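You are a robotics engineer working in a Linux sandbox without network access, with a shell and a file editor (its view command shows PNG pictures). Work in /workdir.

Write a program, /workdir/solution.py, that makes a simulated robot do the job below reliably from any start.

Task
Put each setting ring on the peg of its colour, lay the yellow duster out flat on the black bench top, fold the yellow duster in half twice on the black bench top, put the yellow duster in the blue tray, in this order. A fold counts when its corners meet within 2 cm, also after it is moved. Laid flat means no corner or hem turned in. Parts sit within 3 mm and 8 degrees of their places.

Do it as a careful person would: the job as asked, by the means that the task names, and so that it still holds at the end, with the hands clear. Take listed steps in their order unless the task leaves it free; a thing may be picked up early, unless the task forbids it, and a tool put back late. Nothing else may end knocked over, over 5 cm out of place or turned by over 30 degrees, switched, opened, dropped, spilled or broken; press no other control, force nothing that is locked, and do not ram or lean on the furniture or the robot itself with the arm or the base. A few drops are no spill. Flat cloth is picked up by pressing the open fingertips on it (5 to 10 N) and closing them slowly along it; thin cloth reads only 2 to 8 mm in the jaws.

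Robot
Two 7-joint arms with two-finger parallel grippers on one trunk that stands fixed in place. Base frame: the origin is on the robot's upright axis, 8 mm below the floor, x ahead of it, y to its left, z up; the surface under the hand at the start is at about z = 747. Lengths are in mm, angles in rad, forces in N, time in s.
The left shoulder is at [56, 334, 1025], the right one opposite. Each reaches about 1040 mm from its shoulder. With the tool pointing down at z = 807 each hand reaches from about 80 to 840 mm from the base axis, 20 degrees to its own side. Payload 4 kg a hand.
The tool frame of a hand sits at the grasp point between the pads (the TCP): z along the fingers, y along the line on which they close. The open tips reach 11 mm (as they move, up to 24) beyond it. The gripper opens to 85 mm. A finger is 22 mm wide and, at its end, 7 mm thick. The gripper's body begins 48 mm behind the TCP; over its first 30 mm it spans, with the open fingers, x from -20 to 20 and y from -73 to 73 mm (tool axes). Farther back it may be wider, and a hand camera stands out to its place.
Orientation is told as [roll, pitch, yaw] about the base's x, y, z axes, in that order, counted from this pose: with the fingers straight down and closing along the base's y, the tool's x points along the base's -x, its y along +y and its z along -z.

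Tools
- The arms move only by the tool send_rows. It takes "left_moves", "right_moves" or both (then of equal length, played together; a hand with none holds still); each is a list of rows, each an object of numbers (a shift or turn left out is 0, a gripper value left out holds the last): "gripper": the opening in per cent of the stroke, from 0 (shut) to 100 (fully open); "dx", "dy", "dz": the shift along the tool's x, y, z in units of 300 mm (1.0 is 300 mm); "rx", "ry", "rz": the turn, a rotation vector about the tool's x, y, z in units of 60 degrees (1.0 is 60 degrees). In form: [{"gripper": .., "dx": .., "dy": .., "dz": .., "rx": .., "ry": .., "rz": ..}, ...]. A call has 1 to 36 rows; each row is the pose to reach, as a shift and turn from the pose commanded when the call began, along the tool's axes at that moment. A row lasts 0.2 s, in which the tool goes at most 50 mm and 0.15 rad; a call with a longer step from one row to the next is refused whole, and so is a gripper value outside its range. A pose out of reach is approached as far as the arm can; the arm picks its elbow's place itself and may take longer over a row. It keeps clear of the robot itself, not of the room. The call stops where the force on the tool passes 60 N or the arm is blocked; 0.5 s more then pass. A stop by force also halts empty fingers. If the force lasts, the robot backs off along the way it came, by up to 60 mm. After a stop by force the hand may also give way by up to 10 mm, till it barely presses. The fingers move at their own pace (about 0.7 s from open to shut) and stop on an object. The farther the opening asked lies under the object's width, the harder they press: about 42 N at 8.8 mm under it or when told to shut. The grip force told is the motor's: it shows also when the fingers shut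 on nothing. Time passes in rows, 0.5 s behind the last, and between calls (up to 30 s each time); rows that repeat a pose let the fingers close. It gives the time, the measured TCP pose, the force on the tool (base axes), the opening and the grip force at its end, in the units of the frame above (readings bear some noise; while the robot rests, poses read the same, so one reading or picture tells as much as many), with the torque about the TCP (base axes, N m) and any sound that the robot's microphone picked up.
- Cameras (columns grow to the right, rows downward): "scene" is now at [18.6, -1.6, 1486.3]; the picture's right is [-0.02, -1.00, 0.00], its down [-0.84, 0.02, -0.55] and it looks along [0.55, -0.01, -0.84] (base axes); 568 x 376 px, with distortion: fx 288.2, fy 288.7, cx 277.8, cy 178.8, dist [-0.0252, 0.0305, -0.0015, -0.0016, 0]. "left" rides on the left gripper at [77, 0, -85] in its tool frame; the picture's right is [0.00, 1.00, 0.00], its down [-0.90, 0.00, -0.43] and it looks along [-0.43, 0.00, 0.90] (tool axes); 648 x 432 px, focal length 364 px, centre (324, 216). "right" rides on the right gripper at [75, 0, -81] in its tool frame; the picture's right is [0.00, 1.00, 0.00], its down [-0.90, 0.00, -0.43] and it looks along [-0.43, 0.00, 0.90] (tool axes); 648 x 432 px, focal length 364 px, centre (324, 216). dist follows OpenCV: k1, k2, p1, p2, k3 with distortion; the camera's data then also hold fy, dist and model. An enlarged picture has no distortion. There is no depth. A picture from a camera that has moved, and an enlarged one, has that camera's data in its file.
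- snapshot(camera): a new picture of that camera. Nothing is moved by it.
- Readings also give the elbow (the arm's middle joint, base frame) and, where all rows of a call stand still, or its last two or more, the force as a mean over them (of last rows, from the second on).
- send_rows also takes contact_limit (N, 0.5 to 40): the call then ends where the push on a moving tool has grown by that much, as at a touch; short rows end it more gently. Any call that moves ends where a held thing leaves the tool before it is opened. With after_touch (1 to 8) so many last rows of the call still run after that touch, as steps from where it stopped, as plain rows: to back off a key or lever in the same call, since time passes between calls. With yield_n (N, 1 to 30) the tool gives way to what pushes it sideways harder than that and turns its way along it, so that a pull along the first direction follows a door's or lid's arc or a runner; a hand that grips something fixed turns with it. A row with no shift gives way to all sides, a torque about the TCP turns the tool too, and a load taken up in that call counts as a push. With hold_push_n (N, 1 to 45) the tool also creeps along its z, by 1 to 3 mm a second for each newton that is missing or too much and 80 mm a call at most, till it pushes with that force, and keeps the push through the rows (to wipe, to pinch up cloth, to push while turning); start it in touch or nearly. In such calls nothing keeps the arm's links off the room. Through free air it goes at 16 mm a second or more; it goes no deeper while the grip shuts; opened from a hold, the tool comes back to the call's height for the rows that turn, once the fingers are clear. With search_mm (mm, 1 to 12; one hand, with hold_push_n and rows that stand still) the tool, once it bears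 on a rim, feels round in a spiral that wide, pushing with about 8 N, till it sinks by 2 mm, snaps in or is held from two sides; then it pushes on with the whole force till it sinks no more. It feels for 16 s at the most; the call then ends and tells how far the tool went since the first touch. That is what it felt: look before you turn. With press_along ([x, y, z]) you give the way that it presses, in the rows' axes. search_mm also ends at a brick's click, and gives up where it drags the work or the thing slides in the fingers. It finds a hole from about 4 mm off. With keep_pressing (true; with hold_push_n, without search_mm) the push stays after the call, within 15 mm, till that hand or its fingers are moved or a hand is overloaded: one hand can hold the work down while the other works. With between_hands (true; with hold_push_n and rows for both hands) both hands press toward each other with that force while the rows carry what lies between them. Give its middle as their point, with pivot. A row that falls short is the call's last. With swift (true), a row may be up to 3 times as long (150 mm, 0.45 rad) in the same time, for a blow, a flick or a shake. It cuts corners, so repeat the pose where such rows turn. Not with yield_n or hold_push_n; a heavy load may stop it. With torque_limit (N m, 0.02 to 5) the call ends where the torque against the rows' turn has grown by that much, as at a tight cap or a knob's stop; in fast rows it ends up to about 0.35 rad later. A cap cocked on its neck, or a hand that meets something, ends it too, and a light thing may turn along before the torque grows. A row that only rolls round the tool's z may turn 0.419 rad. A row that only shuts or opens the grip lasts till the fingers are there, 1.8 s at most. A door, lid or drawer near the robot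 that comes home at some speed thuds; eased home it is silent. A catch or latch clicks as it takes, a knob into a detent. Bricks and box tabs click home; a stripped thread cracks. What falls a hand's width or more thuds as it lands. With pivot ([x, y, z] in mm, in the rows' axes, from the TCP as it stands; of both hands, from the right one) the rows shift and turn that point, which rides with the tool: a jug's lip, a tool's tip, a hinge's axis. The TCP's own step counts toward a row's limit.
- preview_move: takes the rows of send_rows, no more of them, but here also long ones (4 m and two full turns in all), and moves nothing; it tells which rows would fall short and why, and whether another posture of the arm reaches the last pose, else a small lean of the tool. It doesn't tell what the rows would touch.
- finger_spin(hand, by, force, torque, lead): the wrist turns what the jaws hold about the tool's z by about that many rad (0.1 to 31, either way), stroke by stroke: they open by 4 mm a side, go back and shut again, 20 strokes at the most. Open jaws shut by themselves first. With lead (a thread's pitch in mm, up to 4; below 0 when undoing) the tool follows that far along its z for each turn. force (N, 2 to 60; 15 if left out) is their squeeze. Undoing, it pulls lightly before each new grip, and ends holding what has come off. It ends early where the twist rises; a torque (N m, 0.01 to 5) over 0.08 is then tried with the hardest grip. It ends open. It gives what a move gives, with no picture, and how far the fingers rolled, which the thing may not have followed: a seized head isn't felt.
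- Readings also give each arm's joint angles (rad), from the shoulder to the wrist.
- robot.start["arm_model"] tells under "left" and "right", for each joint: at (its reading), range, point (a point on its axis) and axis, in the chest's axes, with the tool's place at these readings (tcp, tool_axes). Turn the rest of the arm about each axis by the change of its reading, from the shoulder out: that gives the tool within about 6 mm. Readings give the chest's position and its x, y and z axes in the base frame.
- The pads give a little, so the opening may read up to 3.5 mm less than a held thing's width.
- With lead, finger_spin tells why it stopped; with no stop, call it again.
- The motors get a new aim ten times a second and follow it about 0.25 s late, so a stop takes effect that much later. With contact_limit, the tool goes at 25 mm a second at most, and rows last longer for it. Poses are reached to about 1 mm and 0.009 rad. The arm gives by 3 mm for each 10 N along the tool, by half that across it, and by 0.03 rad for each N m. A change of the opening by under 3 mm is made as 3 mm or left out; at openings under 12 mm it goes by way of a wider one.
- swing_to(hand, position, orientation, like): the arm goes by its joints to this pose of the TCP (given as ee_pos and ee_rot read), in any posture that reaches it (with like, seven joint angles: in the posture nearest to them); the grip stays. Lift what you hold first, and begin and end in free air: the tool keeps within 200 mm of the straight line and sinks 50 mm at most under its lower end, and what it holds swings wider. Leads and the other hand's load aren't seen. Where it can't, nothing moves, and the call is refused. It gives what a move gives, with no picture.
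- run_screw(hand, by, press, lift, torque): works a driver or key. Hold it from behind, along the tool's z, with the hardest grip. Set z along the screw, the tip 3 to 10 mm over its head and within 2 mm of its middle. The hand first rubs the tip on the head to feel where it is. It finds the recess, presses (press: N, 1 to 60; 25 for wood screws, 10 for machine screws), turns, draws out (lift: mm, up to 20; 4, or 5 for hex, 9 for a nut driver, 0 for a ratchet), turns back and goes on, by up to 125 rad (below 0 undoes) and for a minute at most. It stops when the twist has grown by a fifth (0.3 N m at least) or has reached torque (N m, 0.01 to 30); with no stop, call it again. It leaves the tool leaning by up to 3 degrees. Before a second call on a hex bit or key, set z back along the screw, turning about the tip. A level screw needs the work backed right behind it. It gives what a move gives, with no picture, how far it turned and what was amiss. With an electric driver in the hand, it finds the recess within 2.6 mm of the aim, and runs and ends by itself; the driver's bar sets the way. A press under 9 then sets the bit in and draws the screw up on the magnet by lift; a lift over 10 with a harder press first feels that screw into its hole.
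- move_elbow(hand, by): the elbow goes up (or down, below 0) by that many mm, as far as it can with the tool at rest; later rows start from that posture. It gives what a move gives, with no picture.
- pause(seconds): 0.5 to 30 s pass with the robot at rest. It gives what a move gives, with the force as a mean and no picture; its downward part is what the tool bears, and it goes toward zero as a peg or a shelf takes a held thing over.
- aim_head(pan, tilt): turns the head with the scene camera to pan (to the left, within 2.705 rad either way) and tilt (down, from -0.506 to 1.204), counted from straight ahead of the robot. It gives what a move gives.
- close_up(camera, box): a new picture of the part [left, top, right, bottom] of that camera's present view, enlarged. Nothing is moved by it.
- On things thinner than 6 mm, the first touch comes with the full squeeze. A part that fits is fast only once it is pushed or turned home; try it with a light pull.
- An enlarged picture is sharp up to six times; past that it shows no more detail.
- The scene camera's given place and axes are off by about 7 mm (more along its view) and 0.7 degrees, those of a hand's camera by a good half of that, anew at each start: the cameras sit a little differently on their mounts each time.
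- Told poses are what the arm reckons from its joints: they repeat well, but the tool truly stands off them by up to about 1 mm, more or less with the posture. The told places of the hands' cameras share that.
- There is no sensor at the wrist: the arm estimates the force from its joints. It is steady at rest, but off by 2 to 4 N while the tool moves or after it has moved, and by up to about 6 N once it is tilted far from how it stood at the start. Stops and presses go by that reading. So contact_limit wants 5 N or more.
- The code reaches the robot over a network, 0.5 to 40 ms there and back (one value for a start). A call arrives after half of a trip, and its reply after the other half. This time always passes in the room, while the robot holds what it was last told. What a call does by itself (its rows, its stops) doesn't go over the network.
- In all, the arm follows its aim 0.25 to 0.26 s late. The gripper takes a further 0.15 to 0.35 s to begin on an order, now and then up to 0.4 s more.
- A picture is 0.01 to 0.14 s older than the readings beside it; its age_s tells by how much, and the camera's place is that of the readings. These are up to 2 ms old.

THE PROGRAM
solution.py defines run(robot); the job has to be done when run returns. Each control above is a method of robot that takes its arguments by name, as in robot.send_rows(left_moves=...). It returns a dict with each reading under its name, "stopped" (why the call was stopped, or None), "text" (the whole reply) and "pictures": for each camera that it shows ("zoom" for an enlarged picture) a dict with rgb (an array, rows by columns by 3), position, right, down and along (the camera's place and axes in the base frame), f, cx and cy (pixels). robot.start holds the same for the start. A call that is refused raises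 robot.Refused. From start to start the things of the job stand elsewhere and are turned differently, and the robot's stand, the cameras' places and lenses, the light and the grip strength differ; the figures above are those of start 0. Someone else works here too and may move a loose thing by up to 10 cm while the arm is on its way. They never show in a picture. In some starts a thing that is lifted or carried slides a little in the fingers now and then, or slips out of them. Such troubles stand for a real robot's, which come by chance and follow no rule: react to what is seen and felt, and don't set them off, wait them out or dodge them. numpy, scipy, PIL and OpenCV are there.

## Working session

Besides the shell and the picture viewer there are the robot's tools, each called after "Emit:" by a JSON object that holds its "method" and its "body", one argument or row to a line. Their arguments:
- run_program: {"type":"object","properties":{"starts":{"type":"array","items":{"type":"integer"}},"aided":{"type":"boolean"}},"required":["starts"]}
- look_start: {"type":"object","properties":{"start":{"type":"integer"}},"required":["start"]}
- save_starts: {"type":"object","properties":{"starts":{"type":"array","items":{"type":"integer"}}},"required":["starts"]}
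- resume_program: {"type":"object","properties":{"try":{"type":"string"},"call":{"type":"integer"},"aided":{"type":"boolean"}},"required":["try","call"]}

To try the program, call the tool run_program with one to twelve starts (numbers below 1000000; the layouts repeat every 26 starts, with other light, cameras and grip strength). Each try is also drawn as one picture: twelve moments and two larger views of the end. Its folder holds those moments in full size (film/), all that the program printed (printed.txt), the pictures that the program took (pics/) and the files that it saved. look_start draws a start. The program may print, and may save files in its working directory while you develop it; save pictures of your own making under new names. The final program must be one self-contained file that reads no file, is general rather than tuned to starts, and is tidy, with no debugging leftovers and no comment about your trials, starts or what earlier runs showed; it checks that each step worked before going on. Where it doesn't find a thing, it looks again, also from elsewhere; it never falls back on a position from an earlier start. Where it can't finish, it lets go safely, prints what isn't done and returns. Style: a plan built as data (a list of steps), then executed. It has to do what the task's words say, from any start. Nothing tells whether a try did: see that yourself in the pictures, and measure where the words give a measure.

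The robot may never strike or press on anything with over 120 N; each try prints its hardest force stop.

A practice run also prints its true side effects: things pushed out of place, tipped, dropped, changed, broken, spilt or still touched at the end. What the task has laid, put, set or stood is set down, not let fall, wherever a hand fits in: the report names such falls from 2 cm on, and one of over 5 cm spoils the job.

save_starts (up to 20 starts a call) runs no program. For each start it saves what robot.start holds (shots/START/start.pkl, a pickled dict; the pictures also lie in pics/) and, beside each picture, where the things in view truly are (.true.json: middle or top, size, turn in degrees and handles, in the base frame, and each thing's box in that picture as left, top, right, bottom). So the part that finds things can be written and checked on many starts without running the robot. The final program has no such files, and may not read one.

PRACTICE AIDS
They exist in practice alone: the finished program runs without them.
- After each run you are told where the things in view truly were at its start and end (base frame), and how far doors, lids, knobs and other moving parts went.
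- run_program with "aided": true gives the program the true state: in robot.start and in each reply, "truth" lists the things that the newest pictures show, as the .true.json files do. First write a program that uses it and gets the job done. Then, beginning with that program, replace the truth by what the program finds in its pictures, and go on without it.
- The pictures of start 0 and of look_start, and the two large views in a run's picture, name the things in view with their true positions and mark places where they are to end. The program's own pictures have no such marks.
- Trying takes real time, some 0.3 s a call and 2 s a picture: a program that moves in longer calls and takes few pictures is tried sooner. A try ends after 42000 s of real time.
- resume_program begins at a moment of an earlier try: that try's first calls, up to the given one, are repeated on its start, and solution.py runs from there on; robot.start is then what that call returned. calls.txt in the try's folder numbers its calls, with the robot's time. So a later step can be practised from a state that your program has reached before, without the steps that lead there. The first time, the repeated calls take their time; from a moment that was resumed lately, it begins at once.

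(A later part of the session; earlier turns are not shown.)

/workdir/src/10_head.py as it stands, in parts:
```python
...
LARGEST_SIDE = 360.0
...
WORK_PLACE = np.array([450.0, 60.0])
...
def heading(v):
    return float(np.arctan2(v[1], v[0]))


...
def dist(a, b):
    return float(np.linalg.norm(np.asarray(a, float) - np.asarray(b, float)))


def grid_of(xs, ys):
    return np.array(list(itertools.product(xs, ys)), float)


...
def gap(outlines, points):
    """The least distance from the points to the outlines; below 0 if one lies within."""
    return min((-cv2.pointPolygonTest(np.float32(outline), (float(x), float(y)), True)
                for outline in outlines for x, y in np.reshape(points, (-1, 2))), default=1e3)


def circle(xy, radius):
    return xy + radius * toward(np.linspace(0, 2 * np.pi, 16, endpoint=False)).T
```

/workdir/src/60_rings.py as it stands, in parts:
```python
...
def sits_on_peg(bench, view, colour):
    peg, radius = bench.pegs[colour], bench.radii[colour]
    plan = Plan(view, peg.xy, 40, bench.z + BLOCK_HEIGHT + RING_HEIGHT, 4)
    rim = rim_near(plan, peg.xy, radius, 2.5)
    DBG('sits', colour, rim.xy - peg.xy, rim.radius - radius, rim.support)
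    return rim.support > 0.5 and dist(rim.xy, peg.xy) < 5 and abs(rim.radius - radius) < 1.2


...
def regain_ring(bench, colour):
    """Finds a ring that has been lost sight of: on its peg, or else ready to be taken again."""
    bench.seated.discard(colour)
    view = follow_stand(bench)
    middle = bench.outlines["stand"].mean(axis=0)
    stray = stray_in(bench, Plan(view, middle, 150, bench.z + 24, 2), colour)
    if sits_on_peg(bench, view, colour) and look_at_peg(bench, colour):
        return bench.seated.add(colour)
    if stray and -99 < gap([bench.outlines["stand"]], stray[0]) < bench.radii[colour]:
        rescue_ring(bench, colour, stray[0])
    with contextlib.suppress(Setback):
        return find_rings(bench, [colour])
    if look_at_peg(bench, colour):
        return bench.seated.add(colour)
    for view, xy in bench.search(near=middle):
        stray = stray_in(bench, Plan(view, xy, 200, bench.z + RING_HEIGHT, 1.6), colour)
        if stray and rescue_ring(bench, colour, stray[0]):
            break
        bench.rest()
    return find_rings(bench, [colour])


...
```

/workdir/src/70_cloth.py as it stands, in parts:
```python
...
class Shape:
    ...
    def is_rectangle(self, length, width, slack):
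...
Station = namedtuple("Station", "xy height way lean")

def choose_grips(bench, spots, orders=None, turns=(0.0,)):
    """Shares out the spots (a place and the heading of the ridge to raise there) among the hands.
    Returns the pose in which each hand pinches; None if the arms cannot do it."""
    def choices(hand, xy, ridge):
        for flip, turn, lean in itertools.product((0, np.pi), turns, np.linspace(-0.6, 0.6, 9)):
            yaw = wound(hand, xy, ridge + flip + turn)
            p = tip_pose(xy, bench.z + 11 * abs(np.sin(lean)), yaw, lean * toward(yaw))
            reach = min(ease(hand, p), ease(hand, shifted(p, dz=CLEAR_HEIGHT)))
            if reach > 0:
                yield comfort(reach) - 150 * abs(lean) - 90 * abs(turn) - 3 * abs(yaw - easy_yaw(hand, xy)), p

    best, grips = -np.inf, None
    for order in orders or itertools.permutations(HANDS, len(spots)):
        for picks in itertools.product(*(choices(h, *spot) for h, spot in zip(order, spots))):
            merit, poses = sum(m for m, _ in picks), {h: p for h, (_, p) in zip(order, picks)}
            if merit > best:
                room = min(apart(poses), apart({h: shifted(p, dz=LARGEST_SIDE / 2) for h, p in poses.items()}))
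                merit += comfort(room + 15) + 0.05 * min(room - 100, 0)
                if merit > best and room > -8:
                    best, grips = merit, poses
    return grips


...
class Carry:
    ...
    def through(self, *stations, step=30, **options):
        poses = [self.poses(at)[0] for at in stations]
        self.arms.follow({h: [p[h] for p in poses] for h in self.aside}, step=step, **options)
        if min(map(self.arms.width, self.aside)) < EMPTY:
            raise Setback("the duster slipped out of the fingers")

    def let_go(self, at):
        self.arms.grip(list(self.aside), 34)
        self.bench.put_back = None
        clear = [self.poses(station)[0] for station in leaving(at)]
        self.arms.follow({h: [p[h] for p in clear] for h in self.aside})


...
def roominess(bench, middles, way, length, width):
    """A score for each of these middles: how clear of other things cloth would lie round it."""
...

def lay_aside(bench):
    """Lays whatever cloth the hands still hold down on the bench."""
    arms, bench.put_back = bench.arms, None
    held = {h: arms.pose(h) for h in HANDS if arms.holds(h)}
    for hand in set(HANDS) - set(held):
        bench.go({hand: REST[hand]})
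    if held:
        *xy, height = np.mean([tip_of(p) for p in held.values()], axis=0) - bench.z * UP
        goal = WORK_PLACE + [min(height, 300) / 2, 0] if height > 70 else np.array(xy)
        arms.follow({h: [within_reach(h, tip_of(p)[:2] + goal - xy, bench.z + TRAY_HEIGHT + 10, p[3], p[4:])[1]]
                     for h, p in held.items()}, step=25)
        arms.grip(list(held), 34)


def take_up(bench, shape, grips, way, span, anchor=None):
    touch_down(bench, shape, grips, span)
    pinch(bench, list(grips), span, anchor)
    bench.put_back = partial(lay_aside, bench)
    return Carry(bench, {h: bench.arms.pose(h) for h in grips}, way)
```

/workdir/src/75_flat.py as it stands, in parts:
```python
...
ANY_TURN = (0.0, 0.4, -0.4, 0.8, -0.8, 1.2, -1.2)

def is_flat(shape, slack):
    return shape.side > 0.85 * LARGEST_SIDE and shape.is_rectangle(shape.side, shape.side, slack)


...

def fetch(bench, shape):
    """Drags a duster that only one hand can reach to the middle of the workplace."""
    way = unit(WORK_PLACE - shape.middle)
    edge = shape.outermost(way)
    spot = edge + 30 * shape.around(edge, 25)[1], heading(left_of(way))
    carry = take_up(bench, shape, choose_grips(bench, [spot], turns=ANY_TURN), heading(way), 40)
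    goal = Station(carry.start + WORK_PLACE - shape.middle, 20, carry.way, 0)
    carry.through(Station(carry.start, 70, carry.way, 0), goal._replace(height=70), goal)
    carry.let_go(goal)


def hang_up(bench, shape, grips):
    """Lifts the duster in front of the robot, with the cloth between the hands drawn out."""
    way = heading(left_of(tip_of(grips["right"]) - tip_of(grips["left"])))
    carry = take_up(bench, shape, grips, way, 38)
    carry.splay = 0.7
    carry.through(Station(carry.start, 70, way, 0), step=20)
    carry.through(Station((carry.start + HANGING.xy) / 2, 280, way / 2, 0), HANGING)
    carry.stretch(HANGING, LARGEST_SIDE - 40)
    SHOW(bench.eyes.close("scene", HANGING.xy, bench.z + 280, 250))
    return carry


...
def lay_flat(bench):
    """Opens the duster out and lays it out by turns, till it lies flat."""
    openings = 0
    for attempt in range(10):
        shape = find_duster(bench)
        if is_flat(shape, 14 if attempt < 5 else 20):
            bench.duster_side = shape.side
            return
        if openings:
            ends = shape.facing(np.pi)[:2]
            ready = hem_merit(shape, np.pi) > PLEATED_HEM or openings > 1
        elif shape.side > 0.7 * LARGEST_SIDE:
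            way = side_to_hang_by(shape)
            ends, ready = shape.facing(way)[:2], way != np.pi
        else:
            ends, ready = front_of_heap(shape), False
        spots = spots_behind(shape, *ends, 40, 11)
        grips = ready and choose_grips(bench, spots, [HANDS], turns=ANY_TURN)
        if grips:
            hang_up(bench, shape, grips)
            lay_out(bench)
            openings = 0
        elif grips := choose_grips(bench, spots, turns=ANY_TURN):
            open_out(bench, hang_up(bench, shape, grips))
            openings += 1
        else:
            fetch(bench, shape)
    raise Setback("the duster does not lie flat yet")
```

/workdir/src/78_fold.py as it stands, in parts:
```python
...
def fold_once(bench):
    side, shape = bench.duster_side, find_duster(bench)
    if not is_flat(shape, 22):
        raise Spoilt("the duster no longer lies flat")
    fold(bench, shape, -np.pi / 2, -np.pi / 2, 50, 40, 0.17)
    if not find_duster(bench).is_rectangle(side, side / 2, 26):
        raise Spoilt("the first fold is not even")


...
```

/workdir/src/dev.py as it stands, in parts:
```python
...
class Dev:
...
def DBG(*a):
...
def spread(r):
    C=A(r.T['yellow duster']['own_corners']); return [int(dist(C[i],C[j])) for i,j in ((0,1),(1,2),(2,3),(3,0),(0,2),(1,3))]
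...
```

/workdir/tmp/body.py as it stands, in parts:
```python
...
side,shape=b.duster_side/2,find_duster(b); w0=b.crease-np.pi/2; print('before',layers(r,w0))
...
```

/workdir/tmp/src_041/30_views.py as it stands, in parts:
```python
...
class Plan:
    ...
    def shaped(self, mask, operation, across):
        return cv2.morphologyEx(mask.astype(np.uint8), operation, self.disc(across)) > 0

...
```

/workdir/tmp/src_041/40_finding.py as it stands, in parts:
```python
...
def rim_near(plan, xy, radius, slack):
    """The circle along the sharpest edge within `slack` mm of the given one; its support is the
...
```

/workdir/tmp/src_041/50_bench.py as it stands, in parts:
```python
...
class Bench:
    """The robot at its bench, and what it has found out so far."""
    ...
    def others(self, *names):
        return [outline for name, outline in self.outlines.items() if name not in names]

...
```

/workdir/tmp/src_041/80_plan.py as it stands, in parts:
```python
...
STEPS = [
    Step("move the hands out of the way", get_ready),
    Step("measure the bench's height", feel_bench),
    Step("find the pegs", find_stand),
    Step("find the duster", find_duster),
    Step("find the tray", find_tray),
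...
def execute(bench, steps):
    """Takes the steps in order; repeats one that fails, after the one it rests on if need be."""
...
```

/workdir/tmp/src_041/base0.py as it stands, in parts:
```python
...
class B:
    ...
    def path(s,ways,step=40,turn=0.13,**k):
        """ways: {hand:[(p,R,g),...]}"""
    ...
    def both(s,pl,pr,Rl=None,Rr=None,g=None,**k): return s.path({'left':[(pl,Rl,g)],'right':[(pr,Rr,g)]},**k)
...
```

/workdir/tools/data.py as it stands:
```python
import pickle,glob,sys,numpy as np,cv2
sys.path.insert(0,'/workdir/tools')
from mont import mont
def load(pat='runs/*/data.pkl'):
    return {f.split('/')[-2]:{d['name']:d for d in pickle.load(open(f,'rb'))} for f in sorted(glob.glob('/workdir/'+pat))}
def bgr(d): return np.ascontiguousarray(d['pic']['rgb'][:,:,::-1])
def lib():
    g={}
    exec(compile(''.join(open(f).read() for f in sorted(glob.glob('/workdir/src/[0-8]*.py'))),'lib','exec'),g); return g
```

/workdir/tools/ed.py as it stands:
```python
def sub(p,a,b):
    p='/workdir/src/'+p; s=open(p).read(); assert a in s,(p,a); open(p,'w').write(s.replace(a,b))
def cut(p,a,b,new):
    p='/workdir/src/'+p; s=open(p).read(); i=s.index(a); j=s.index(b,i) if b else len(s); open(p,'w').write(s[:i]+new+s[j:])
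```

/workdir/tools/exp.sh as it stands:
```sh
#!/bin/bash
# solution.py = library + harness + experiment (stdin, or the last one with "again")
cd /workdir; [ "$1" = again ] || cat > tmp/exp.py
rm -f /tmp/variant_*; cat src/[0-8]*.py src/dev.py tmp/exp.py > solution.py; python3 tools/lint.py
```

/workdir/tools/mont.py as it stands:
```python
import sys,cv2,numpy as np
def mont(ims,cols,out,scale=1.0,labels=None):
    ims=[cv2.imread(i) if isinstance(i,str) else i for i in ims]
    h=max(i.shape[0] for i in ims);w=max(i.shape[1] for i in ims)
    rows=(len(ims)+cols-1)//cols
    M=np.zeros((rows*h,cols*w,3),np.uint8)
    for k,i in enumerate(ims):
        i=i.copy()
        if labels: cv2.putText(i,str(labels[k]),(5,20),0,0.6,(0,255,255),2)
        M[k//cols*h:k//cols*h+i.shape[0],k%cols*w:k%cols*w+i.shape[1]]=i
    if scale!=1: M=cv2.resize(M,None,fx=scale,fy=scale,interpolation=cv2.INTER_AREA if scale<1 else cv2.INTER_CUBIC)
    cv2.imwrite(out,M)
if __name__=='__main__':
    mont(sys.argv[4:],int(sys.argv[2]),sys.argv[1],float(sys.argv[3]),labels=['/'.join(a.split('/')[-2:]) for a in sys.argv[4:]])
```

```bash
cd /workdir; export PYTHONPATH=$PYTHONPATH:tools; cat src/30_views.py; cat tools/pic.py; ls runs/041_start8/pics | grep png | tr '\n' ' ' | cut -c1-2500
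```

```text
# ---------------------------------------------------------------------------------------------
# Pictures
# ---------------------------------------------------------------------------------------------

class View:
    """A white-balanced picture and where it was taken from. `error` is the camera's
    misplacement (a shift and a turn) in the axes `mount` of what carries it."""

    def __init__(self, picture, mount, error):
        self.told_place = np.array(picture["position"], float)
        self.told_axes = np.column_stack([picture[k] for k in ("right", "down", "along")])
        self.mount, self.error = mount, error
        self.lens = np.array([[picture["f"], 0, picture["cx"] - 0.5],
                              [0, picture.get("fy", picture["f"]), picture["cy"] - 0.5],
                              [0, 0, 1]])
        rgb = np.ascontiguousarray(picture["rgb"])
        if "dist" in picture:
            rgb = cv2.undistort(rgb, self.lens, np.array(picture["dist"], float))
        cast = self.colour_cast(rgb)
        self.rgb = np.float32(np.minimum(rgb / cast, 255 / cast.max()))

    def colour_cast(self, rgb):
        """The tint that the colourless bench top has in this picture."""
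        rows, columns = np.mgrid[:rgb.shape[0]:3, :rgb.shape[1]:3]
        rays = np.dstack([columns, rows, np.ones_like(rows)]) @ np.linalg.inv(self.lens).T @ self.axes.T
        xy = self.place[:2] + rays[..., :2] * (USUAL_BENCH_HEIGHT - self.place[2]) / np.minimum(rays[..., 2:], -0.01)
        samples = cv2.blur(np.float32(rgb), (3, 3))[::3, ::3][(np.abs(xy - (660, -50)) < (340, 450)).all(axis=2)]
        grey = samples[samples.min(axis=1) > 0.7 * samples.max(axis=1) + 3]
        return np.median(grey / grey.mean(axis=1, keepdims=True), axis=0) if len(grey) > 200 else np.ones(3)

    @property
    def place(self):
        return self.told_place + self.mount @ self.error[:3]

    @property
    def axes(self):
        return Rotation.from_rotvec(self.mount @ self.error[3:]).as_matrix() @ self.told_axes

    def pixels(self, xy, z):
        xy = np.asarray(xy, float)
        points = np.concatenate([xy, np.full((*xy.shape[:-1], 1), z)], axis=-1)
        seen = (points - self.place) @ self.axes @ self.lens.T
        return seen[..., :2] / np.maximum(seen[..., 2:], 1.0)

    def ground(self, pixel, z):
        ray = self.axes @ np.linalg.solve(self.lens, [pixel[0], pixel[1], 1.0])
        return (self.place + ray * (z - self.place[2]) / ray[2])[:2]

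    def lifted(self, xy, z, other_z):
        """Where a thing taken to be at xy, z is if its height is other_z."""
        return self.ground(self.pixels(xy, z), other_z)


def has_hue(hue, colour):
    return np.abs((hue - HUES[colour][0] + 180) % 360 - 180) < HUES[colour][1]


class Plan:
    """A view redrawn as a map of the level z: columns run along x, rows along y."""

    def __init__(self, view, middle, half, z, scale=1.0):
        self.view, self.z, self.scale = view, z, scale
        self.origin = np.asarray(middle, float)[:2] - half
        steps = np.arange(int(2 * half * scale) + 1) / scale
        self.grid = np.stack(np.meshgrid(steps, steps), axis=-1) + self.origin
        at = view.pixels(self.grid, z).astype(np.float32)
        self.seen = ((at > 1) & (at < np.array(view.rgb.shape[1::-1]) - 2)).all(axis=2)
        self.rgb = cv2.remap(view.rgb, at, None, cv2.INTER_LINEAR, None, cv2.BORDER_REPLICATE)
        smooth = cv2.GaussianBlur(self.rgb, (0, 0), 0.8)
        self.hue, self.saturation, self.value = cv2.split(cv2.cvtColor(smooth, cv2.COLOR_RGB2HSV))

    def cells(self, xy):
        return (np.asarray(xy, float) - self.origin) * self.scale

    def coloured(self, colour):
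        vivid = (self.saturation > HUES[colour][2]) & (self.value > 22)
        return has_hue(self.hue, colour) & vivid & self.seen

    def disc(self, across):
        size = 2 * int(across * self.scale / 2) + 1
        return cv2.getStructuringElement(cv2.MORPH_ELLIPSE, (size, size))

    def shaped(self, mask, operation, across):
        return cv2.morphologyEx(mask.astype(np.uint8), operation, self.disc(across)) > 0

    def inside(self, polygon):
        mask = np.zeros(self.seen.shape, np.uint8)
        return cv2.fillPoly(mask, [np.round(self.cells(polygon)).astype(np.int32)], 1) > 0

    def area(self, mask):
        return mask.sum() / self.scale ** 2

    def patches(self, mask, least):
        """The connected parts of a mask that cover `least` mm² or more, the largest first."""
        count, labels, stats, _ = cv2.connectedComponentsWithStats(mask.astype(np.uint8))
        areas = stats[:, cv2.CC_STAT_AREA] / self.scale ** 2
        return [labels == i for i in np.argsort(-areas) if i and areas[i] >= least]

    def sample(self, image, xy):
        at = self.cells(xy).astype(np.float32)
        return cv2.remap(image, at, None, cv2.INTER_LINEAR, None, cv2.BORDER_REPLICATE)


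class Eyes:
    """Takes pictures, and learns how each camera truly sits."""

    def __init__(self, robot, arms):
        self.robot, self.arms = robot, arms
        self.errors = {camera: np.zeros(6) for camera in ("scene", *HANDS)}
        self.last = {}
        for camera, picture in robot.start["pictures"].items():
            self.keep(camera, picture)

    def mount(self, camera):
        if camera == "scene":
            return np.zeros(3), np.eye(3)
        return self.arms.position(camera), self.arms.axes(camera)

    def keep(self, camera, picture):
        origin, mount = self.mount(camera)
        self.last[camera] = origin, View(picture, mount, self.errors[camera])
        return self.last[camera][1]

    def whole(self, camera):
        return self.keep(camera, self.robot.snapshot(camera=camera)["pictures"][camera])

    def close(self, camera, xy, z, half):
        """An enlarged view of everything within `half` mm of a point."""
        (origin, mount), (then, view) = self.mount(camera), self.last[camera]
        rim = np.array([[*p, z] for p in circle(xy, half)])
        rim = then + (rim - origin) @ mount @ view.mount.T
        at = np.array([view.pixels(p[:2], p[2]) for p in rim])
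        full = np.array(view.rgb.shape[1::-1])
        size = full * np.clip((np.ptp(at, axis=0) / full).max(), 1 / 6, 1)
        first = np.clip((at.min(axis=0) + at.max(axis=0) - size) / 2, 0, full - size)
        box = [int(round(v)) for v in (*first, *(first + size))]
        picture = self.robot.close_up(camera=camera, box=box)["pictures"]["zoom"]
        return View(picture, mount, self.errors[camera])

    def seat(self, hand):
        """A hand camera's place and its line of sight, in the tool's axes."""
        origin, view = self.last[hand]
        return view.mount.T @ (view.place - origin), view.mount.T @ view.axes[:, 2]

    def calibrate(self, camera, misfit, unknowns=()):
        """Sets the camera's error, and returns the unknowns, that make misfit(unknowns) least."""
        error = self.errors[camera]
        usual = np.repeat([7.0, 0.012] if camera == "scene" else [4.0, 0.007], 3)

        def residuals(guess):
            error[:] = guess[:6] * usual
            return np.r_[guess[:6], np.ravel(misfit(guess[6:])) / 0.5]

        best = least_squares(residuals, np.r_[error / usual, unknowns], loss="soft_l1").x
        residuals(best)
        return best[6:]


import json,cv2,numpy as np,sys
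sys.path.insert(0,'/workdir/tools')
from data import lib
from mont import mont
g=lib(); g['DBG']=print
def view(f):
    p=json.load(open(f.replace('.png','.json'))); p['rgb']=cv2.imread(f)[:,:,::-1]; return g['View'](p,np.eye(3),np.zeros(6))
def show(plan,*masks):
    im=np.uint8(np.clip(plan.rgb,0,255))[:,:,::-1].copy()
    for m,c in zip(masks,[(255,0,255),(0,255,0),(0,0,255)]): cv2.drawContours(im,cv2.findContours(np.uint8(m),cv2.RETR_LIST,cv2.CHAIN_APPROX_NONE)[0],-1,c,1)
    return np.ascontiguousarray(im.transpose(1,0,2)[::-1,::-1])
000_left.png 000_right.png 000_scene.png 006_scene.png 007_scene.png 019_zoom.png 020_zoom.png 022_left.png 025_left.png 027_left.png 030_left.png 032_left.png 036_scene.png 037_zoom.png 038_zoom.png 041_right.png 044_zoom.png 045_zoom.png 046_zoom.png 047_zoom.png 049_left.png 052_left.png 055_left.png 058_left.png 067_left.png 069_left.png 072_left.png 075_left.png 078_left.png 087_left.png 089_left.png 092_left.png 095_left.png 098_left.png 107_left.png 109_left.png 112_left.png 115_left.png 117_left.png 127_left.png 129_scene.png 130_zoom.png 135_zoom.png 143_zoom.png 146_zoom.png 151_scene.png 152_zoom.png 156_zoom.png 168_scene.png 169_zoom.png 170_scene.png 171_zoom.png 174_zoom.png 179_scene.png 180_zoom.png 183_zoom.png 191_scene.png 192_zoom.png 193_scene.png 194_zoom.png 198_zoom.png 206_scene.png 207_zoom.png 208_zoom.png 211_right.png 213_scene.png 214_zoom.png 218_zoom.png 226_scene.png 227_zoom.png 230_left.png 232_left.png 234_left.png 236_left.png 238_left.png 242_left.png 244_left.png 246_left.png 248_left.png 251_zoom.png 252_zoom.png 253_zoom.png 254_zoom.png 255_zoom.png 256_zoom.png 259_left.png 262_left.png 265_left.png 268_left.png 272_right.png 275_right.png 278_left.png 280_left.png 283_left.png 286_zoom.png 289_left.png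 291_zoom.png 294_left.png 296_left.png 298_zoom.png 299_zoom.png 300_zoom.png 304_left.png 306_zoom.png 308_left.png 311_left.png 313_left.png 316_left.png 319_left.png 322_left.png 325_left.png 328_left.png 331_left.png 334_right.png 338_left.png 341_right.png 344_left.png 346_zoom.png 347_zoom.png 348_zoom.png 349_zoom.png 350_zoom.png 351_zoom.png 353_left.png 357_left.png 360_left.png 363_left.png 366_right.png 369_right.png 374_left.png 376_left.png 
```

```bash
cd /workdir; export PYTHONPATH=$PYTHONPATH:tools; python3 tools/mont.py tmp/a.png 3 0.8 runs/041_start8/pics/{230,232,234}_left.png
```

```text
(no output)
```

View /workdir/tmp/a.png

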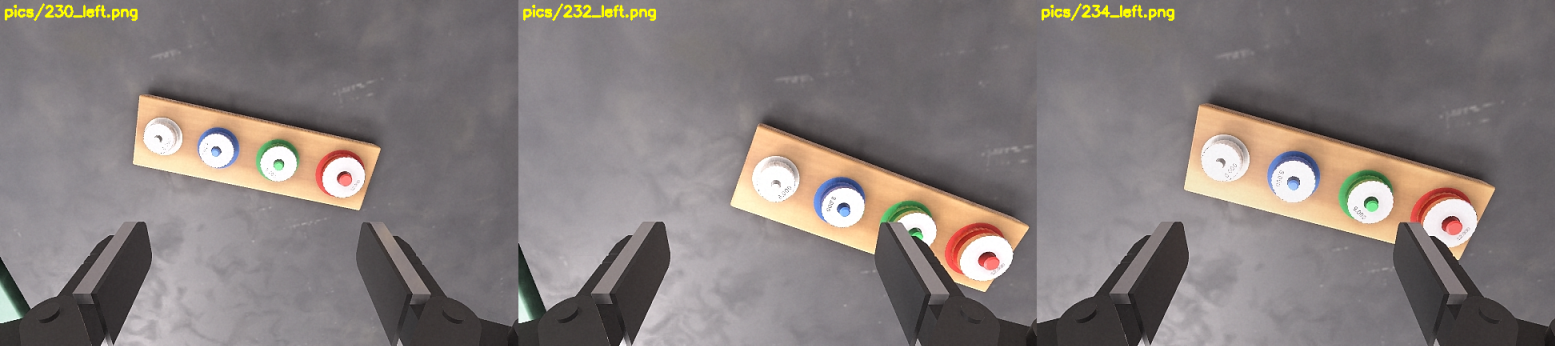

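```bash
cd /workdir; export PYTHONPATH=$PYTHONPATH:tools; python3 - <<'E'
from ed import *
sub('60_rings.py','''    rim = rim_near(plan, peg.xy, radius, 2.5)
    DBG('sits', colour, rim.xy - peg.xy, rim.radius - radius, rim.support)
    return rim.support > 0.5 and dist(rim.xy, peg.xy) < 5 and abs(rim.radius - radius) < 1.2
''','''    rims = (rim_near(plan, xy, radius, 2.5) for xy in (peg.xy, *circle(peg.xy, 4)[::2]))
    return any(rim.support > 0.5 and dist(rim.xy, peg.xy) < 7 and abs(rim.radius - radius) < 1.2 for rim in rims)
''')
sub('60_rings.py','-99 < gap','gap')
sub('70_cloth.py','''def lay_aside(bench):''','''def free_middle(bench):
    """The middle of a part of the workplace that has room for the duster."""
    middles = grid_of(range(380, 560, 20), range(-200, 200, 20))
    merit = roominess(bench, middles, 0, 300, 300) - 0.1 * np.linalg.norm(middles - WORK_PLACE, axis=1)
    return middles[merit.argmax()]


def lay_aside(bench):''')
sub('70_cloth.py','goal = WORK_PLACE + [min(height, 300) / 2, 0] if','goal = free_middle(bench) + [min(height, 250) / 2, 0] if')
sub('70_cloth.py','''    best, grips = -np.inf, None
    for order in orders''','''    best, grips = -np.inf, None
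    if min(finger_room(bench, xy) for xy, _ in spots) < 20:
        return None
    for order in orders''')
sub('70_cloth.py','''def choose_grips(''','''def finger_room(bench, xy):
    """How far a place is from the stand and from the tray's rim."""
    return min(gap([bench.outlines["stand"]], xy), abs(gap([bench.outlines["tray"]], xy)))


def choose_grips(''')
cut('75_flat.py','def fetch','def hang_up','''def fetch(bench, shape):
    """Drags the duster with one hand to where there is room for both."""
    middle, plan = free_middle(bench), shape.plan
    inner = plan.grid[::8, ::8][plan.shaped(shape.mask, cv2.MORPH_ERODE, 50)[::8, ::8]]
    xy = max(inner, key=lambda xy: 10 * min(finger_room(bench, xy), 45) - dist(xy, middle))
    way = heading(middle - shape.middle)
    carry = take_up(bench, shape, choose_grips(bench, [(xy, way + np.pi / 2)], turns=ANY_TURN), way, 44)
    goal = Station(carry.start + middle - shape.middle, 20, way, 0)
    carry.through(Station(carry.start, 90, way, 0), goal._replace(height=90), goal)
    carry.let_go(goal)


''')
sub('75_flat.py','''def is_flat(shape, slack):
    return shape.side > 0.85 * LARGEST_SIDE and shape.is_rectangle(shape.side, shape.side, slack)
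''','''def is_flat(bench, shape, slack):
    clear = gap([shape.hull], np.vstack(bench.others("duster"))) > -6 and gap(bench.others("duster"), shape.hull) > -6
    return clear and shape.side > 0.85 * LARGEST_SIDE and shape.is_rectangle(shape.side, shape.side, slack)
''')
sub('75_flat.py','is_flat(shape, 14','is_flat(bench, shape, 14')
sub('78_fold.py','is_flat(shape, 22','is_flat(bench, shape, 22')
E
cat > tools/full.sh <<'E'
#!/bin/bash
/workdir/tools/exp.sh <<'X'
def run(robot):
    r=Dev(robot,False); b=Bench(r); execute(b,STEPS)
    if r.T: print(spread(r))
X
E
chmod +x tools/full.sh; tools/full.sh; grep -n "outlines\[" src/[0-8]*.py | grep -v '"stand"\|"tray"\|"duster"'
```

```text
src/60_rings.py:23:                bench.outlines[ring.colour] = circle(ring.xy, ring.radius)
src/60_rings.py:62:    del bench.outlines[colour]
src/60_rings.py:79:                bench.outlines[other.colour] = circle(other.xy, other.radius)
```

Emit:
{"method": "run_program", "body": {
  "starts": [28,29,32,33,27,34,39,41],
  "aided": true
}}

```text
start 28: the program ran to its end; ended at 1212 s after 602 calls; force stops 0; side effects: none; picture: runs/050_start28/film.png
truly, at the start (base frame, mm): wooden peg stand middle [708.0, 314.0, 753.0], turned 77.0 degrees; white-banded setting ring middle [381.0, 311.0, 741.0], turned 66.0 degrees; blue-banded setting ring middle [580.0, 163.0, 741.0], turned 99.0 degrees; green-banded setting ring middle [480.0, 262.0, 741.0], turned 164.0 degrees; red-banded setting ring middle [471.0, 157.0, 741.0], turned 156.0 degrees; yellow duster middle [744.0, 46.0, 757.0], its own corners [[683.0, 96.0, 738.0], [650.0, -27.0, 735.0], [785.0, 75.0, 807.0], [795.0, 161.0, 735.0]], 22% lying open; black bench top top [672.0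, -27.0, 734.0], turned -86.0 degrees; tray top [607.0, -284.0, 738.0], turned -85.0 degrees; blue tray middle [607.0, -284.0, 746.0], turned -85.0 degrees
truly, at the end (base frame, mm): wooden peg stand middle [708.0, 314.0, 753.0], turned 77.0 degrees; white-banded setting ring middle [621.0, 252.0, 741.0], turned 111.0 degrees; blue-banded setting ring middle [701.0, 279.0, 759.0], turned 158.0 degrees; green-banded setting ring middle [713.0, 333.0, 759.0], turned -146.0 degrees; red-banded setting ring middle [726.0, 392.0, 759.0], turned -151.0 degrees; yellow duster middle [599.0, -279.0, 742.0], its own corners [[517.0, -181.0, 745.0], [504.0, -215.0, 744.0], [503.0, -213.0, 742.0], [506.0, -212.0, 741.0]], 27% lying open; black bench top top [672.0, -27.0, 734.0], turned -86.0 degrees; tray top [607.0, -284.0, 738.0], turned -85.0 degrees; blue tray middle [607.0, -284.0, 746.0], turned -85.0 degrees; brass thumb nut middle [374.0, 727.0, 742.0], turned -86.0 degrees; orange rubber stop middle [507.0, 687.0, 742.0], turned -86.0 degrees
# 45 Could not put the white ring on its peg this time: the white ring has shifted in the fingers
# 78 Could not put the green ring on its peg this time: stopped in row 7 (left hand): the held thing left the tool; the commanded pose is now the measured one
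# 184 Could not fold the duster in half again this time: the second fold is not even
# 397 Could not put the duster in the tray this time: the fingers did not catch all four layers
# 406 Could not put the duster in the tray this time: the folds have come apart
# 414 Could not lay the duster out flat this time: the fingers did not catch the cloth
All steps are done.
[36, 3, 3, 33, 35, 4]

start 29: the program ran to its end; ended at 373 s after 193 calls; force stops 0; side effects: none; picture: runs/050_start29/film.png
truly, at the start (base frame, mm): wooden peg stand middle [649.0, 282.0, 762.0], turned 119.0 degrees; white-banded setting ring middle [493.0, 508.0, 750.0], turned 89.0 degrees; blue-banded setting ring middle [476.0, 345.0, 750.0], turned 65.0 degrees; green-banded setting ring middle [618.0, 474.0, 750.0], turned 40.0 degrees; red-banded setting ring middle [414.0, 344.0, 750.0], turned 134.0 degrees; yellow duster middle [741.0, -23.0, 765.0], its own corners [[682.0, 19.0, 744.0], [662.0, -119.0, 744.0], [776.0, 4.0, 804.0], [758.0, 110.0, 744.0]], 20% lying open; black bench top top [639.0, 21.0, 743.0], turned -92.0 degrees; tray top [576.0, -284.0, 747.0], turned -91.0 degrees
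truly, at the end (base frame, mm): wooden peg stand middle [648.0, 283.0, 762.0], turned 119.0 degrees; white-banded setting ring middle [690.0, 209.0, 768.0], turned 39.0 degrees; blue-banded setting ring middle [665.0, 252.0, 768.0], turned 40.0 degrees; green-banded setting ring middle [638.0, 300.0, 768.0], turned 5.0 degrees; red-banded setting ring middle [608.0, 352.0, 768.0], turned 116.0 degrees; yellow duster middle [533.0, 77.0, 759.0], its own corners [[512.0, 126.0, 744.0], [549.0, 83.0, 776.0], [610.0, 8.0, 784.0], [469.0, 118.0, 750.0]], 21% lying open; black bench top top [639.0, 21.0, 743.0], turned -92.0 degrees; tray top [576.0, -284.0, 747.0], turned -91.0 degrees; blue tray middle [576.0, -284.0, 756.0], turned -91.0 degrees
# 130 Could not lay the duster out flat this time: the fingers did not catch the cloth
# 141 Could not lay the duster out flat this time: the duster slipped out of the fingers
# 179 Could not lay the duster out flat this time: the duster slipped out of the fingers
# 189 Could not lay the duster out flat this time: the fingers met something above the cloth
Not done: lay the duster out flat; fold the duster in half; fold the duster in half again; put the duster in the tray; see that the rings are still on their pegs
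[65, 97, 182, 44, 158, 91]

start 32: the program ran to its end; ended at 421 s after 229 calls; force stops 1, the hardest at 107 N; side effects: none; picture: runs/050_start32/film.png
truly, at the start (base frame, mm): wooden peg stand middle [615.0, 225.0, 759.0], turned -57.0 degrees; white-banded setting ring middle [784.0, 464.0, 747.0], turned 170.0 degrees; blue-banded setting ring middle [593.0, 458.0, 747.0], turned 163.0 degrees; green-banded setting ring middle [483.0, 218.0, 747.0], turned -155.0 degrees; red-banded setting ring middle [539.0, 424.0, 747.0], turned 0.0 degrees; yellow duster middle [652.0, -13.0, 764.0], its own corners [[585.0, 2.0, 741.0], [597.0, -118.0, 741.0], [722.0, -19.0, 741.0], [618.0, 112.0, 743.0]], 19% lying open; black bench top top [641.0, 14.0, 740.0], turned -92.0 degrees; tray top [628.0, -373.0, 744.0], turned -94.0 degrees
truly, at the end (base frame, mm): wooden peg stand middle [614.0, 225.0, 759.0], turned -57.0 degrees; white-banded setting ring middle [568.0, 296.0, 765.0], turned 138.0 degrees; blue-banded setting ring middle [595.0, 254.0, 765.0], turned 130.0 degrees; green-banded setting ring middle [625.0, 208.0, 765.0], turned -153.0 degrees; red-banded setting ring middle [658.0, 158.0, 765.0], turned -27.0 degrees; yellow duster middle [264.0, -413.0, 763.0], its own corners [[274.0, -437.0, 746.0], [263.0, -434.0, 746.0], [273.0, -350.0, 741.0], [291.0, -327.0, 742.0]], 18% lying open; black bench top top [641.0, 14.0, 740.0], turned -92.0 degrees; tray top [628.0, -373.0, 744.0], turned -94.0 degrees; blue tray middle [628.0, -373.0, 753.0], turned -94.0 degrees
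# 170 Could not fold the duster in half again this time: the second fold is not even
# 202 Could not lay the duster out flat this time: the left hand fell short of its pose
# 210 Could not lay the duster out flat this time: stopped in row 22 (right hand): the force on the tool passed its limit at 107 N (the readings are from after the stop); the commanded pose is now the measured one
# 218 Could not lay the duster out flat this time: the fingers met something above the cloth
# 226 Could not lay the duster out flat this time: the fingers met something above the cloth
Not done: lay the duster out flat; fold the duster in half; fold the duster in half again; put the duster in the tray; see that the rings are still on their pegs
[11, 84, 29, 111, 87, 110]

start 33: the program ran to its end; ended at 373 s after 214 calls; force stops 0; side effects: none; picture: runs/050_start33/film.png
truly, at the start (base frame, mm): wooden peg stand middle [637.0, 271.0, 762.0], turned 76.0 degrees; white-banded setting ring middle [523.0, -99.0, 750.0], turned 31.0 degrees; blue-banded setting ring middle [463.0, 214.0, 750.0], turned 151.0 degrees; green-banded setting ring middle [651.0, 96.0, 750.0], turned 114.0 degrees; red-banded setting ring middle [400.0, 47.0, 750.0], turned 10.0 degrees; yellow duster middle [773.0, -85.0, 761.0], its own corners [[706.0, -46.0, 744.0], [678.0, -180.0, 744.0], [849.0, -76.0, 744.0], [750.0, 38.0, 744.0]], 26% lying open; black bench top top [650.0, -135.0, 743.0], turned -92.0 degrees; tray top [686.0, -510.0, 747.0], turned -107.0 degrees
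truly, at the end (base frame, mm): wooden peg stand middle [635.0, 270.0, 762.0], turned 77.0 degrees; white-banded setting ring middle [616.0, 188.0, 768.0], turned 7.0 degrees; blue-banded setting ring middle [627.0, 236.0, 768.0], turned -156.0 degrees; green-banded setting ring middle [640.0, 290.0, 768.0], turned -146.0 degrees; red-banded setting ring middle [654.0, 348.0, 768.0], turned 81.0 degrees; yellow duster middle [680.0, -518.0, 751.0], its own corners [[621.0, -426.0, 748.0], [616.0, -433.0, 748.0], [611.0, -409.0, 749.0], [621.0, -409.0, 749.0]], 27% lying open; black bench top top [650.0, -135.0, 743.0], turned -92.0 degrees; tray top [686.0, -510.0, 747.0], turned -107.0 degrees; brass thumb nut middle [431.0, 646.0, 751.0], turned -92.0 degrees; blue push knob middle [428.0, 716.0, 756.0], turned -92.0 degrees; brass thumb nut middle [624.0, 591.0, 751.0], turned -92.0 degrees
# 79 Could not put the green ring on its peg this time: the green ring has shifted in the fingers
All steps are done.
[8, 24, 10, 17, 19, 24]

start 27: the program ran to its end; ended at 1159 s after 560 calls; force stops 0; side effects: none; picture: runs/050_start27/film.png
truly, at the start (base frame, mm): wooden peg stand middle [647.0, 88.0, 758.0], turned -159.0 degrees; white-banded setting ring middle [449.0, 249.0, 746.0], turned -54.0 degrees; blue-banded setting ring middle [354.0, 320.0, 746.0], turned 133.0 degrees; green-banded setting ring middle [613.0, 334.0, 746.0], turned -107.0 degrees; red-banded setting ring middle [864.0, 133.0, 746.0], turned 12.0 degrees; yellow duster middle [693.0, -189.0, 761.0], its own corners [[619.0, -131.0, 739.0], [582.0, -246.0, 739.0], [770.0, -194.0, 741.0], [721.0, -86.0, 739.0]], 23% lying open; black bench top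 top [629.0, -133.0, 739.0], turned -92.0 degrees; tray top [598.0, -478.0, 743.0], turned -122.0 degrees; blue tray middle [598.0, -478.0, 751.0], turned -122.0 degrees
truly, at the end (base frame, mm): wooden peg stand middle [644.0, 89.0, 758.0], turned -160.0 degrees; white-banded setting ring middle [724.0, 119.0, 764.0], turned -53.0 degrees; blue-banded setting ring middle [677.0, 101.0, 764.0], turned 115.0 degrees; green-banded setting ring middle [626.0, 82.0, 764.0], turned -126.0 degrees; red-banded setting ring middle [569.0, 61.0, 764.0], turned 3.0 degrees; yellow duster middle [357.0, -136.0, 739.0], its own corners [[199.0, 47.0, 725.0], [174.0, -300.0, 724.0], [522.0, -320.0, 744.0], [528.0, 16.0, 751.0]], 98% lying open; black bench top top [629.0, -133.0, 739.0], turned -92.0 degrees; tray top [598.0, -478.0, 743.0], turned -122.0 degrees; brass thumb nut middle [420.0, 651.0, 747.0], turned -92.0 degrees; blue tray middle [598.0, -478.0, 751.0], turned -122.0 degrees; blue push knob middle [418.0, 721.0, 752.0], turned -92.0 degrees; brass thumb nut middle [613.0, 593.0, 747.0], turned -92.0 degrees
# 335 Could not put the duster in the tray this time: the folds have come apart
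# 442 Could not fold the duster in half again this time: the second fold is not even
# 538 Could not lay the duster out flat this time: the left hand fell short of its pose
# 545 Could not lay the duster out flat this time: the left hand fell short of its pose
# 551 Could not lay the duster out flat this time: the left hand fell short of its pose
# 557 Could not lay the duster out flat this time: the left hand fell short of its pose
Not done: lay the duster out flat; fold the duster in half; fold the duster in half again; put the duster in the tray; see that the rings are still on their pegs
[347, 349, 336, 331, 489, 475]

start 34: the program ran to its end; ended at 1096 s after 531 calls; force stops 0; side effects: none; picture: runs/050_start34/film.png
truly, at the start (base frame, mm): wooden peg stand middle [624.0, 130.0, 755.0], turned -124.0 degrees; white-banded setting ring middle [511.0, 290.0, 743.0], turned -84.0 degrees; blue-banded setting ring middle [461.0, 189.0, 743.0], turned 108.0 degrees; green-banded setting ring middle [716.0, 340.0, 743.0], turned -166.0 degrees; red-banded setting ring middle [413.0, 70.0, 743.0], turned -103.0 degrees; yellow duster middle [774.0, -171.0, 755.0], its own corners [[715.0, -105.0, 738.0], [644.0, -203.0, 737.0], [850.0, -207.0, 737.0], [871.0, -85.0, 737.0]], 28% lying open; black bench top top [651.0, -173.0, 736.0], turned -96.0 degrees; tray top [638.0, -469.0, 740.0], turned -127.0 degrees; blue tray middle [638.0, -469.0, 749.0], turned -127.0 degrees
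truly, at the end (base frame, mm): wooden peg stand middle [622.0, 129.0, 755.0], turned -124.0 degrees; white-banded setting ring middle [669.0, 199.0, 761.0], turned -57.0 degrees; blue-banded setting ring middle [641.0, 158.0, 761.0], turned 177.0 degrees; green-banded setting ring middle [611.0, 112.0, 761.0], turned -154.0 degrees; red-banded setting ring middle [577.0, 62.0, 761.0], turned -54.0 degrees; yellow duster middle [636.0, -484.0, 744.0], its own corners [[514.0, -502.0, 744.0], [517.0, -500.0, 745.0], [517.0, -497.0, 741.0], [530.0, -524.0, 748.0]], 27% lying open; black bench top top [651.0, -173.0, 736.0], turned -96.0 degrees; tray top [638.0, -469.0, 740.0], turned -127.0 degrees; brass thumb nut middle [486.0, 622.0, 744.0], turned -96.0 degrees; blue tray middle [638.0, -469.0, 749.0], turned -127.0 degrees; orange rubber stop middle [611.0, 559.0, 745.0], turned -96.0 degrees; blue push knob middle [488.0, 692.0, 749.0], turned -96.0 degrees
# 59 Could not put the blue ring on its peg this time: the blue ring is no longer where it was seen
# 75 Could not put the blue ring on its peg this time: stopped in row 7 (left hand): the held thing left the tool; the commanded pose is now the measured one
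# 344 Could not lay the duster out flat this time: the duster does not lie flat yet
# 376 Could not lay the duster out flat this time: the left hand fell short of its pose
# 382 Could not lay the duster out flat this time: the left hand fell short of its pose
All steps are done.
[3, 5, 30, 27, 6, 27]

start 39: the program ran to its end; ended at 1419 s after 676 calls; force stops 0; side effects: none; picture: runs/050_start39/film.png
truly, at the start (base frame, mm): wooden peg stand middle [698.0, 140.0, 755.0], turned -162.0 degrees; white-banded setting ring middle [560.0, 312.0, 743.0], turned 52.0 degrees; blue-banded setting ring middle [517.0, 112.0, 743.0], turned 46.0 degrees; green-banded setting ring middle [679.0, 366.0, 743.0], turned 80.0 degrees; red-banded setting ring middle [490.0, 339.0, 743.0], turned -130.0 degrees; yellow duster middle [702.0, -101.0, 754.0], its own corners [[639.0, -11.0, 737.0], [596.0, -147.0, 737.0], [782.0, -119.0, 738.0], [683.0, 5.0, 737.0]], 24% lying open; black bench top top [643.0, -55.0, 736.0], turned -94.0 degrees; tray top [621.0, -309.0, 740.0], turned -96.0 degrees; blue tray middle [621.0, -309.0, 749.0], turned -96.0 degrees
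truly, at the end (base frame, mm): wooden peg stand middle [698.0, 140.0, 755.0], turned -162.0 degrees; white-banded setting ring middle [778.0, 167.0, 761.0], turned 41.0 degrees; blue-banded setting ring middle [731.0, 150.0, 761.0], turned 56.0 degrees; green-banded setting ring middle [679.0, 133.0, 761.0], turned 59.0 degrees; red-banded setting ring middle [622.0, 115.0, 761.0], turned -151.0 degrees; yellow duster middle [432.0, 27.0, 741.0], its own corners [[375.0, 143.0, 737.0], [390.0, 141.0, 739.0], [371.0, 109.0, 738.0], [353.0, 104.0, 737.0]], 28% lying open; black bench top top [643.0, -55.0, 736.0], turned -94.0 degrees; tray top [621.0, -309.0, 740.0], turned -96.0 degrees; blue tray middle [621.0, -309.0, 749.0], turned -96.0 degrees
# 218 Could not lay the duster out flat this time: the duster is no longer where it was seen
# 300 Could not lay the duster out flat this time: the fingers did not catch the cloth
# 433 Could not fold the duster in half again this time: the second fold is not even
# 530 Could not fold the duster in half again this time: the second fold is not even
# 609 Could not lay the duster out flat this time: the fingers did not catch the cloth
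# 664 Could not fold the duster in half again this time: the second fold is not even
# 673 Could not lay the duster out flat this time: the fingers did not catch the cloth
Not done: lay the duster out flat; fold the duster in half; fold the duster in half again; put the duster in the tray; see that the rings are still on their pegs
[15, 37, 18, 44, 34, 52]

start 41: the program ran to its end; ended at 346 s after 198 calls; force stops 0; side effects: none; picture: runs/050_start41/film.png
truly, at the start (base frame, mm): wooden peg stand middle [697.0, 156.0, 769.0], turned -121.0 degrees; white-banded setting ring middle [588.0, 272.0, 757.0], turned -135.0 degrees; blue-banded setting ring middle [775.0, 367.0, 757.0], turned 157.0 degrees; green-banded setting ring middle [689.0, 320.0, 757.0], turned -107.0 degrees; red-banded setting ring middle [486.0, 267.0, 757.0], turned 147.0 degrees; yellow duster middle [761.0, -96.0, 772.0], its own corners [[685.0, -15.0, 751.0], [666.0, -175.0, 751.0], [821.0, -80.0, 782.0], [776.0, 17.0, 751.0]], 20% lying open; black bench top top [712.0, -90.0, 750.0], turned -94.0 degrees; tray top [717.0, -410.0, 754.0], turned -88.0 degrees; blue tray middle [717.0, -410.0, 762.0], turned -88.0 degrees
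truly, at the end (base frame, mm): wooden peg stand middle [697.0, 156.0, 769.0], turned -121.0 degrees; white-banded setting ring middle [741.0, 229.0, 775.0], turned -103.0 degrees; blue-banded setting ring middle [715.0, 186.0, 775.0], turned 177.0 degrees; green-banded setting ring middle [686.0, 139.0, 775.0], turned -88.0 degrees; red-banded setting ring middle [655.0, 88.0, 775.0], turned 168.0 degrees; yellow duster middle [708.0, -411.0, 759.0], its own corners [[627.0, -329.0, 756.0], [623.0, -335.0, 756.0], [619.0, -325.0, 757.0], [627.0, -324.0, 759.0]], 26% lying open; black bench top top [712.0, -90.0, 750.0], turned -94.0 degrees; tray top [717.0, -410.0, 754.0], turned -88.0 degrees; brass thumb nut middle [520.0, 698.0, 758.0], turned -94.0 degrees
All steps are done.
[7, 10, 8, 5, 9, 12]
```

```bash
cd /workdir; export PYTHONPATH=$PYTHONPATH:tools; python3 tools/folds.py 050_start{28,32,33,27,34,39,41} | sed 's/ z\[[^]]*\]//g'; cat tools/seq.py
```

```text
050_start28 | L#158  [353,354,351,352] | F1#171 w[1.9,1.9] [6,7] | F2#184 w[5.5,10.1] [7,26,7,21,19,28] | L#321  [355,322,350,354] | F1#334 w[3.1,1.9] [5,9] | F2#347 w[4.1,3.6] [8,2,2,6,8,4] | T#389 w[4.1] [6,3,16,25,9,18] | T#406 w [6,3,16,25,9,18] | L#408  [6,3,16,25] | L#552  [355,352,355,353] | F1#565 w[2.9,1.9] [13,5] | F2#578 w[3.6,4.1] [6,3,1,5,6,4] | T#598 w[6.7] [36,2,3,33,35,4]
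050_start32 | L#144  [350,322,351,354] | F1#157 w[2.4,3.2] [6,13] | F2#170 w[9.6,3.6] [17,38,21,34,55,18] | L#195  [13,211,184,295] | L#209  [32,73,29,89] | L#215  [11,85,29,111] | L#223  [11,85,29,111]
050_start33 | L#161  [354,353,353,353] | F1#175 w[2.3,2.1] [7,5] | F2#189 w[3.7,8.7] [6,25,8,17,20,23] | T#210 w[8.5] [9,25,10,17,20,25]
050_start27 | L#285  [348,354,353,352] | F1#301 w[2.9,2.9] [9,26] | F2#314 w[3.6,6.0] [5,6,10,7,3,7] | T#335 w[7.5] [6,116,4,110,111,114] | L#413  [352,350,350,343] | F1#429 w[2.9,2.3] [9,3] | F2#442 w[4.0,4.0] [6,40,40,7,45,1] | L#537  [348,349,336,330] | L#544  [348,349,336,330] | L#550  [348,349,336,330] | L#556  [348,349,336,330]
050_start34 | L#342  [326,257,346,190] | L#375  [340,269,346,190] | L#381  [340,269,346,190] | L#477  [354,359,350,351] | F1#492 w[2.0,2.3] [8,6] | F2#505 w[3.3,3.3] [3,7,30,26,6,23] | T#527 w[8.2] [4,3,30,27,6,27]
050_start39 | L#215  [351,336,352,354] | L#294  [329,328,355,346] | L#407  [348,346,345,323] | F1#420 w[2.3,2.0] [8,41] | F2#433 w[3.2,6.8] [12,40,41,9,50,3] | L#504  [346,349,351,347] | F1#517 w[2.0,2.0] [12,13] | F2#530 w[3.6,8.5] [28,4,17,11,28,17] | L#603  [353,225,353,221] | L#638  [346,351,350,356] | F1#651 w[2.0,2.0] [16,17] | F2#664 w[5.9,3.6] [14,35,20,45,29,54] | L#666  [14,35,20,45]
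050_start41 | L#145  [352,336,352,340] | F1#159 w[2.6,1.9] [3,6] | F2#173 w[3.8,5.1] [8,13,5,7,11,12] | T#194 w[6.4] [7,11,8,5,9,12]
# seq.py cols scale RUN[:from[:to]] ...  -> tmp/a.png of the duster looks
import sys,glob,re
from mont import mont
fs=[];lb=[]
for a in sys.argv[3:]:
    p=a.split(':'); lo=int(p[1]) if len(p)>1 else 60; hi=int(p[2]) if len(p)>2 else 9999
    for f in sorted(glob.glob(f'/workdir/runs/{p[0]}/v*.png')):
        n=int(re.findall(r'v(\d+)',f)[-1])
        if lo<=n<=hi: fs.append(f); lb.append(f"{p[0].split('start')[1]}:{n}")
import cv2,numpy as np
s=float(sys.argv[2]); ims=[cv2.resize(cv2.imread(f)[:,60:-60],None,fx=s,fy=s,interpolation=cv2.INTER_AREA) for f in fs]
mont(ims,int(sys.argv[1]),'/workdir/tmp/a.png',1,lb)
```

```bash
cd /workdir; export PYTHONPATH=$PYTHONPATH:tools; cat > tools/pick.py <<'E'
# pick.py cols scale RUNPREFIX start:n start:n ...   (v or w pictures)
import sys,os,cv2
from mont import mont
ims=[]
for a in sys.argv[4:]:
    s,n=a.split(':'); f=[f for f in (f'/workdir/runs/{sys.argv[3]}_start{s}/{k}{int(n):03d}.png' for k in 'vw') if os.path.exists(f)][0]
    ims.append(cv2.resize(cv2.imread(f)[:,60:-60],None,fx=float(sys.argv[2]),fy=float(sys.argv[2]),interpolation=cv2.INTER_AREA))
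mont(ims,int(sys.argv[1]),'/workdir/tmp/a.png',1,sys.argv[4:])
E
python3 tools/pick.py 6 0.6 050 28:171 28:184 28:347 28:389 28:578 28:598 32:157 32:170 33:175 33:189 27:314 27:335 27:429 27:442 34:492 34:505 39:517 39:530
```

```text
(no output)
```

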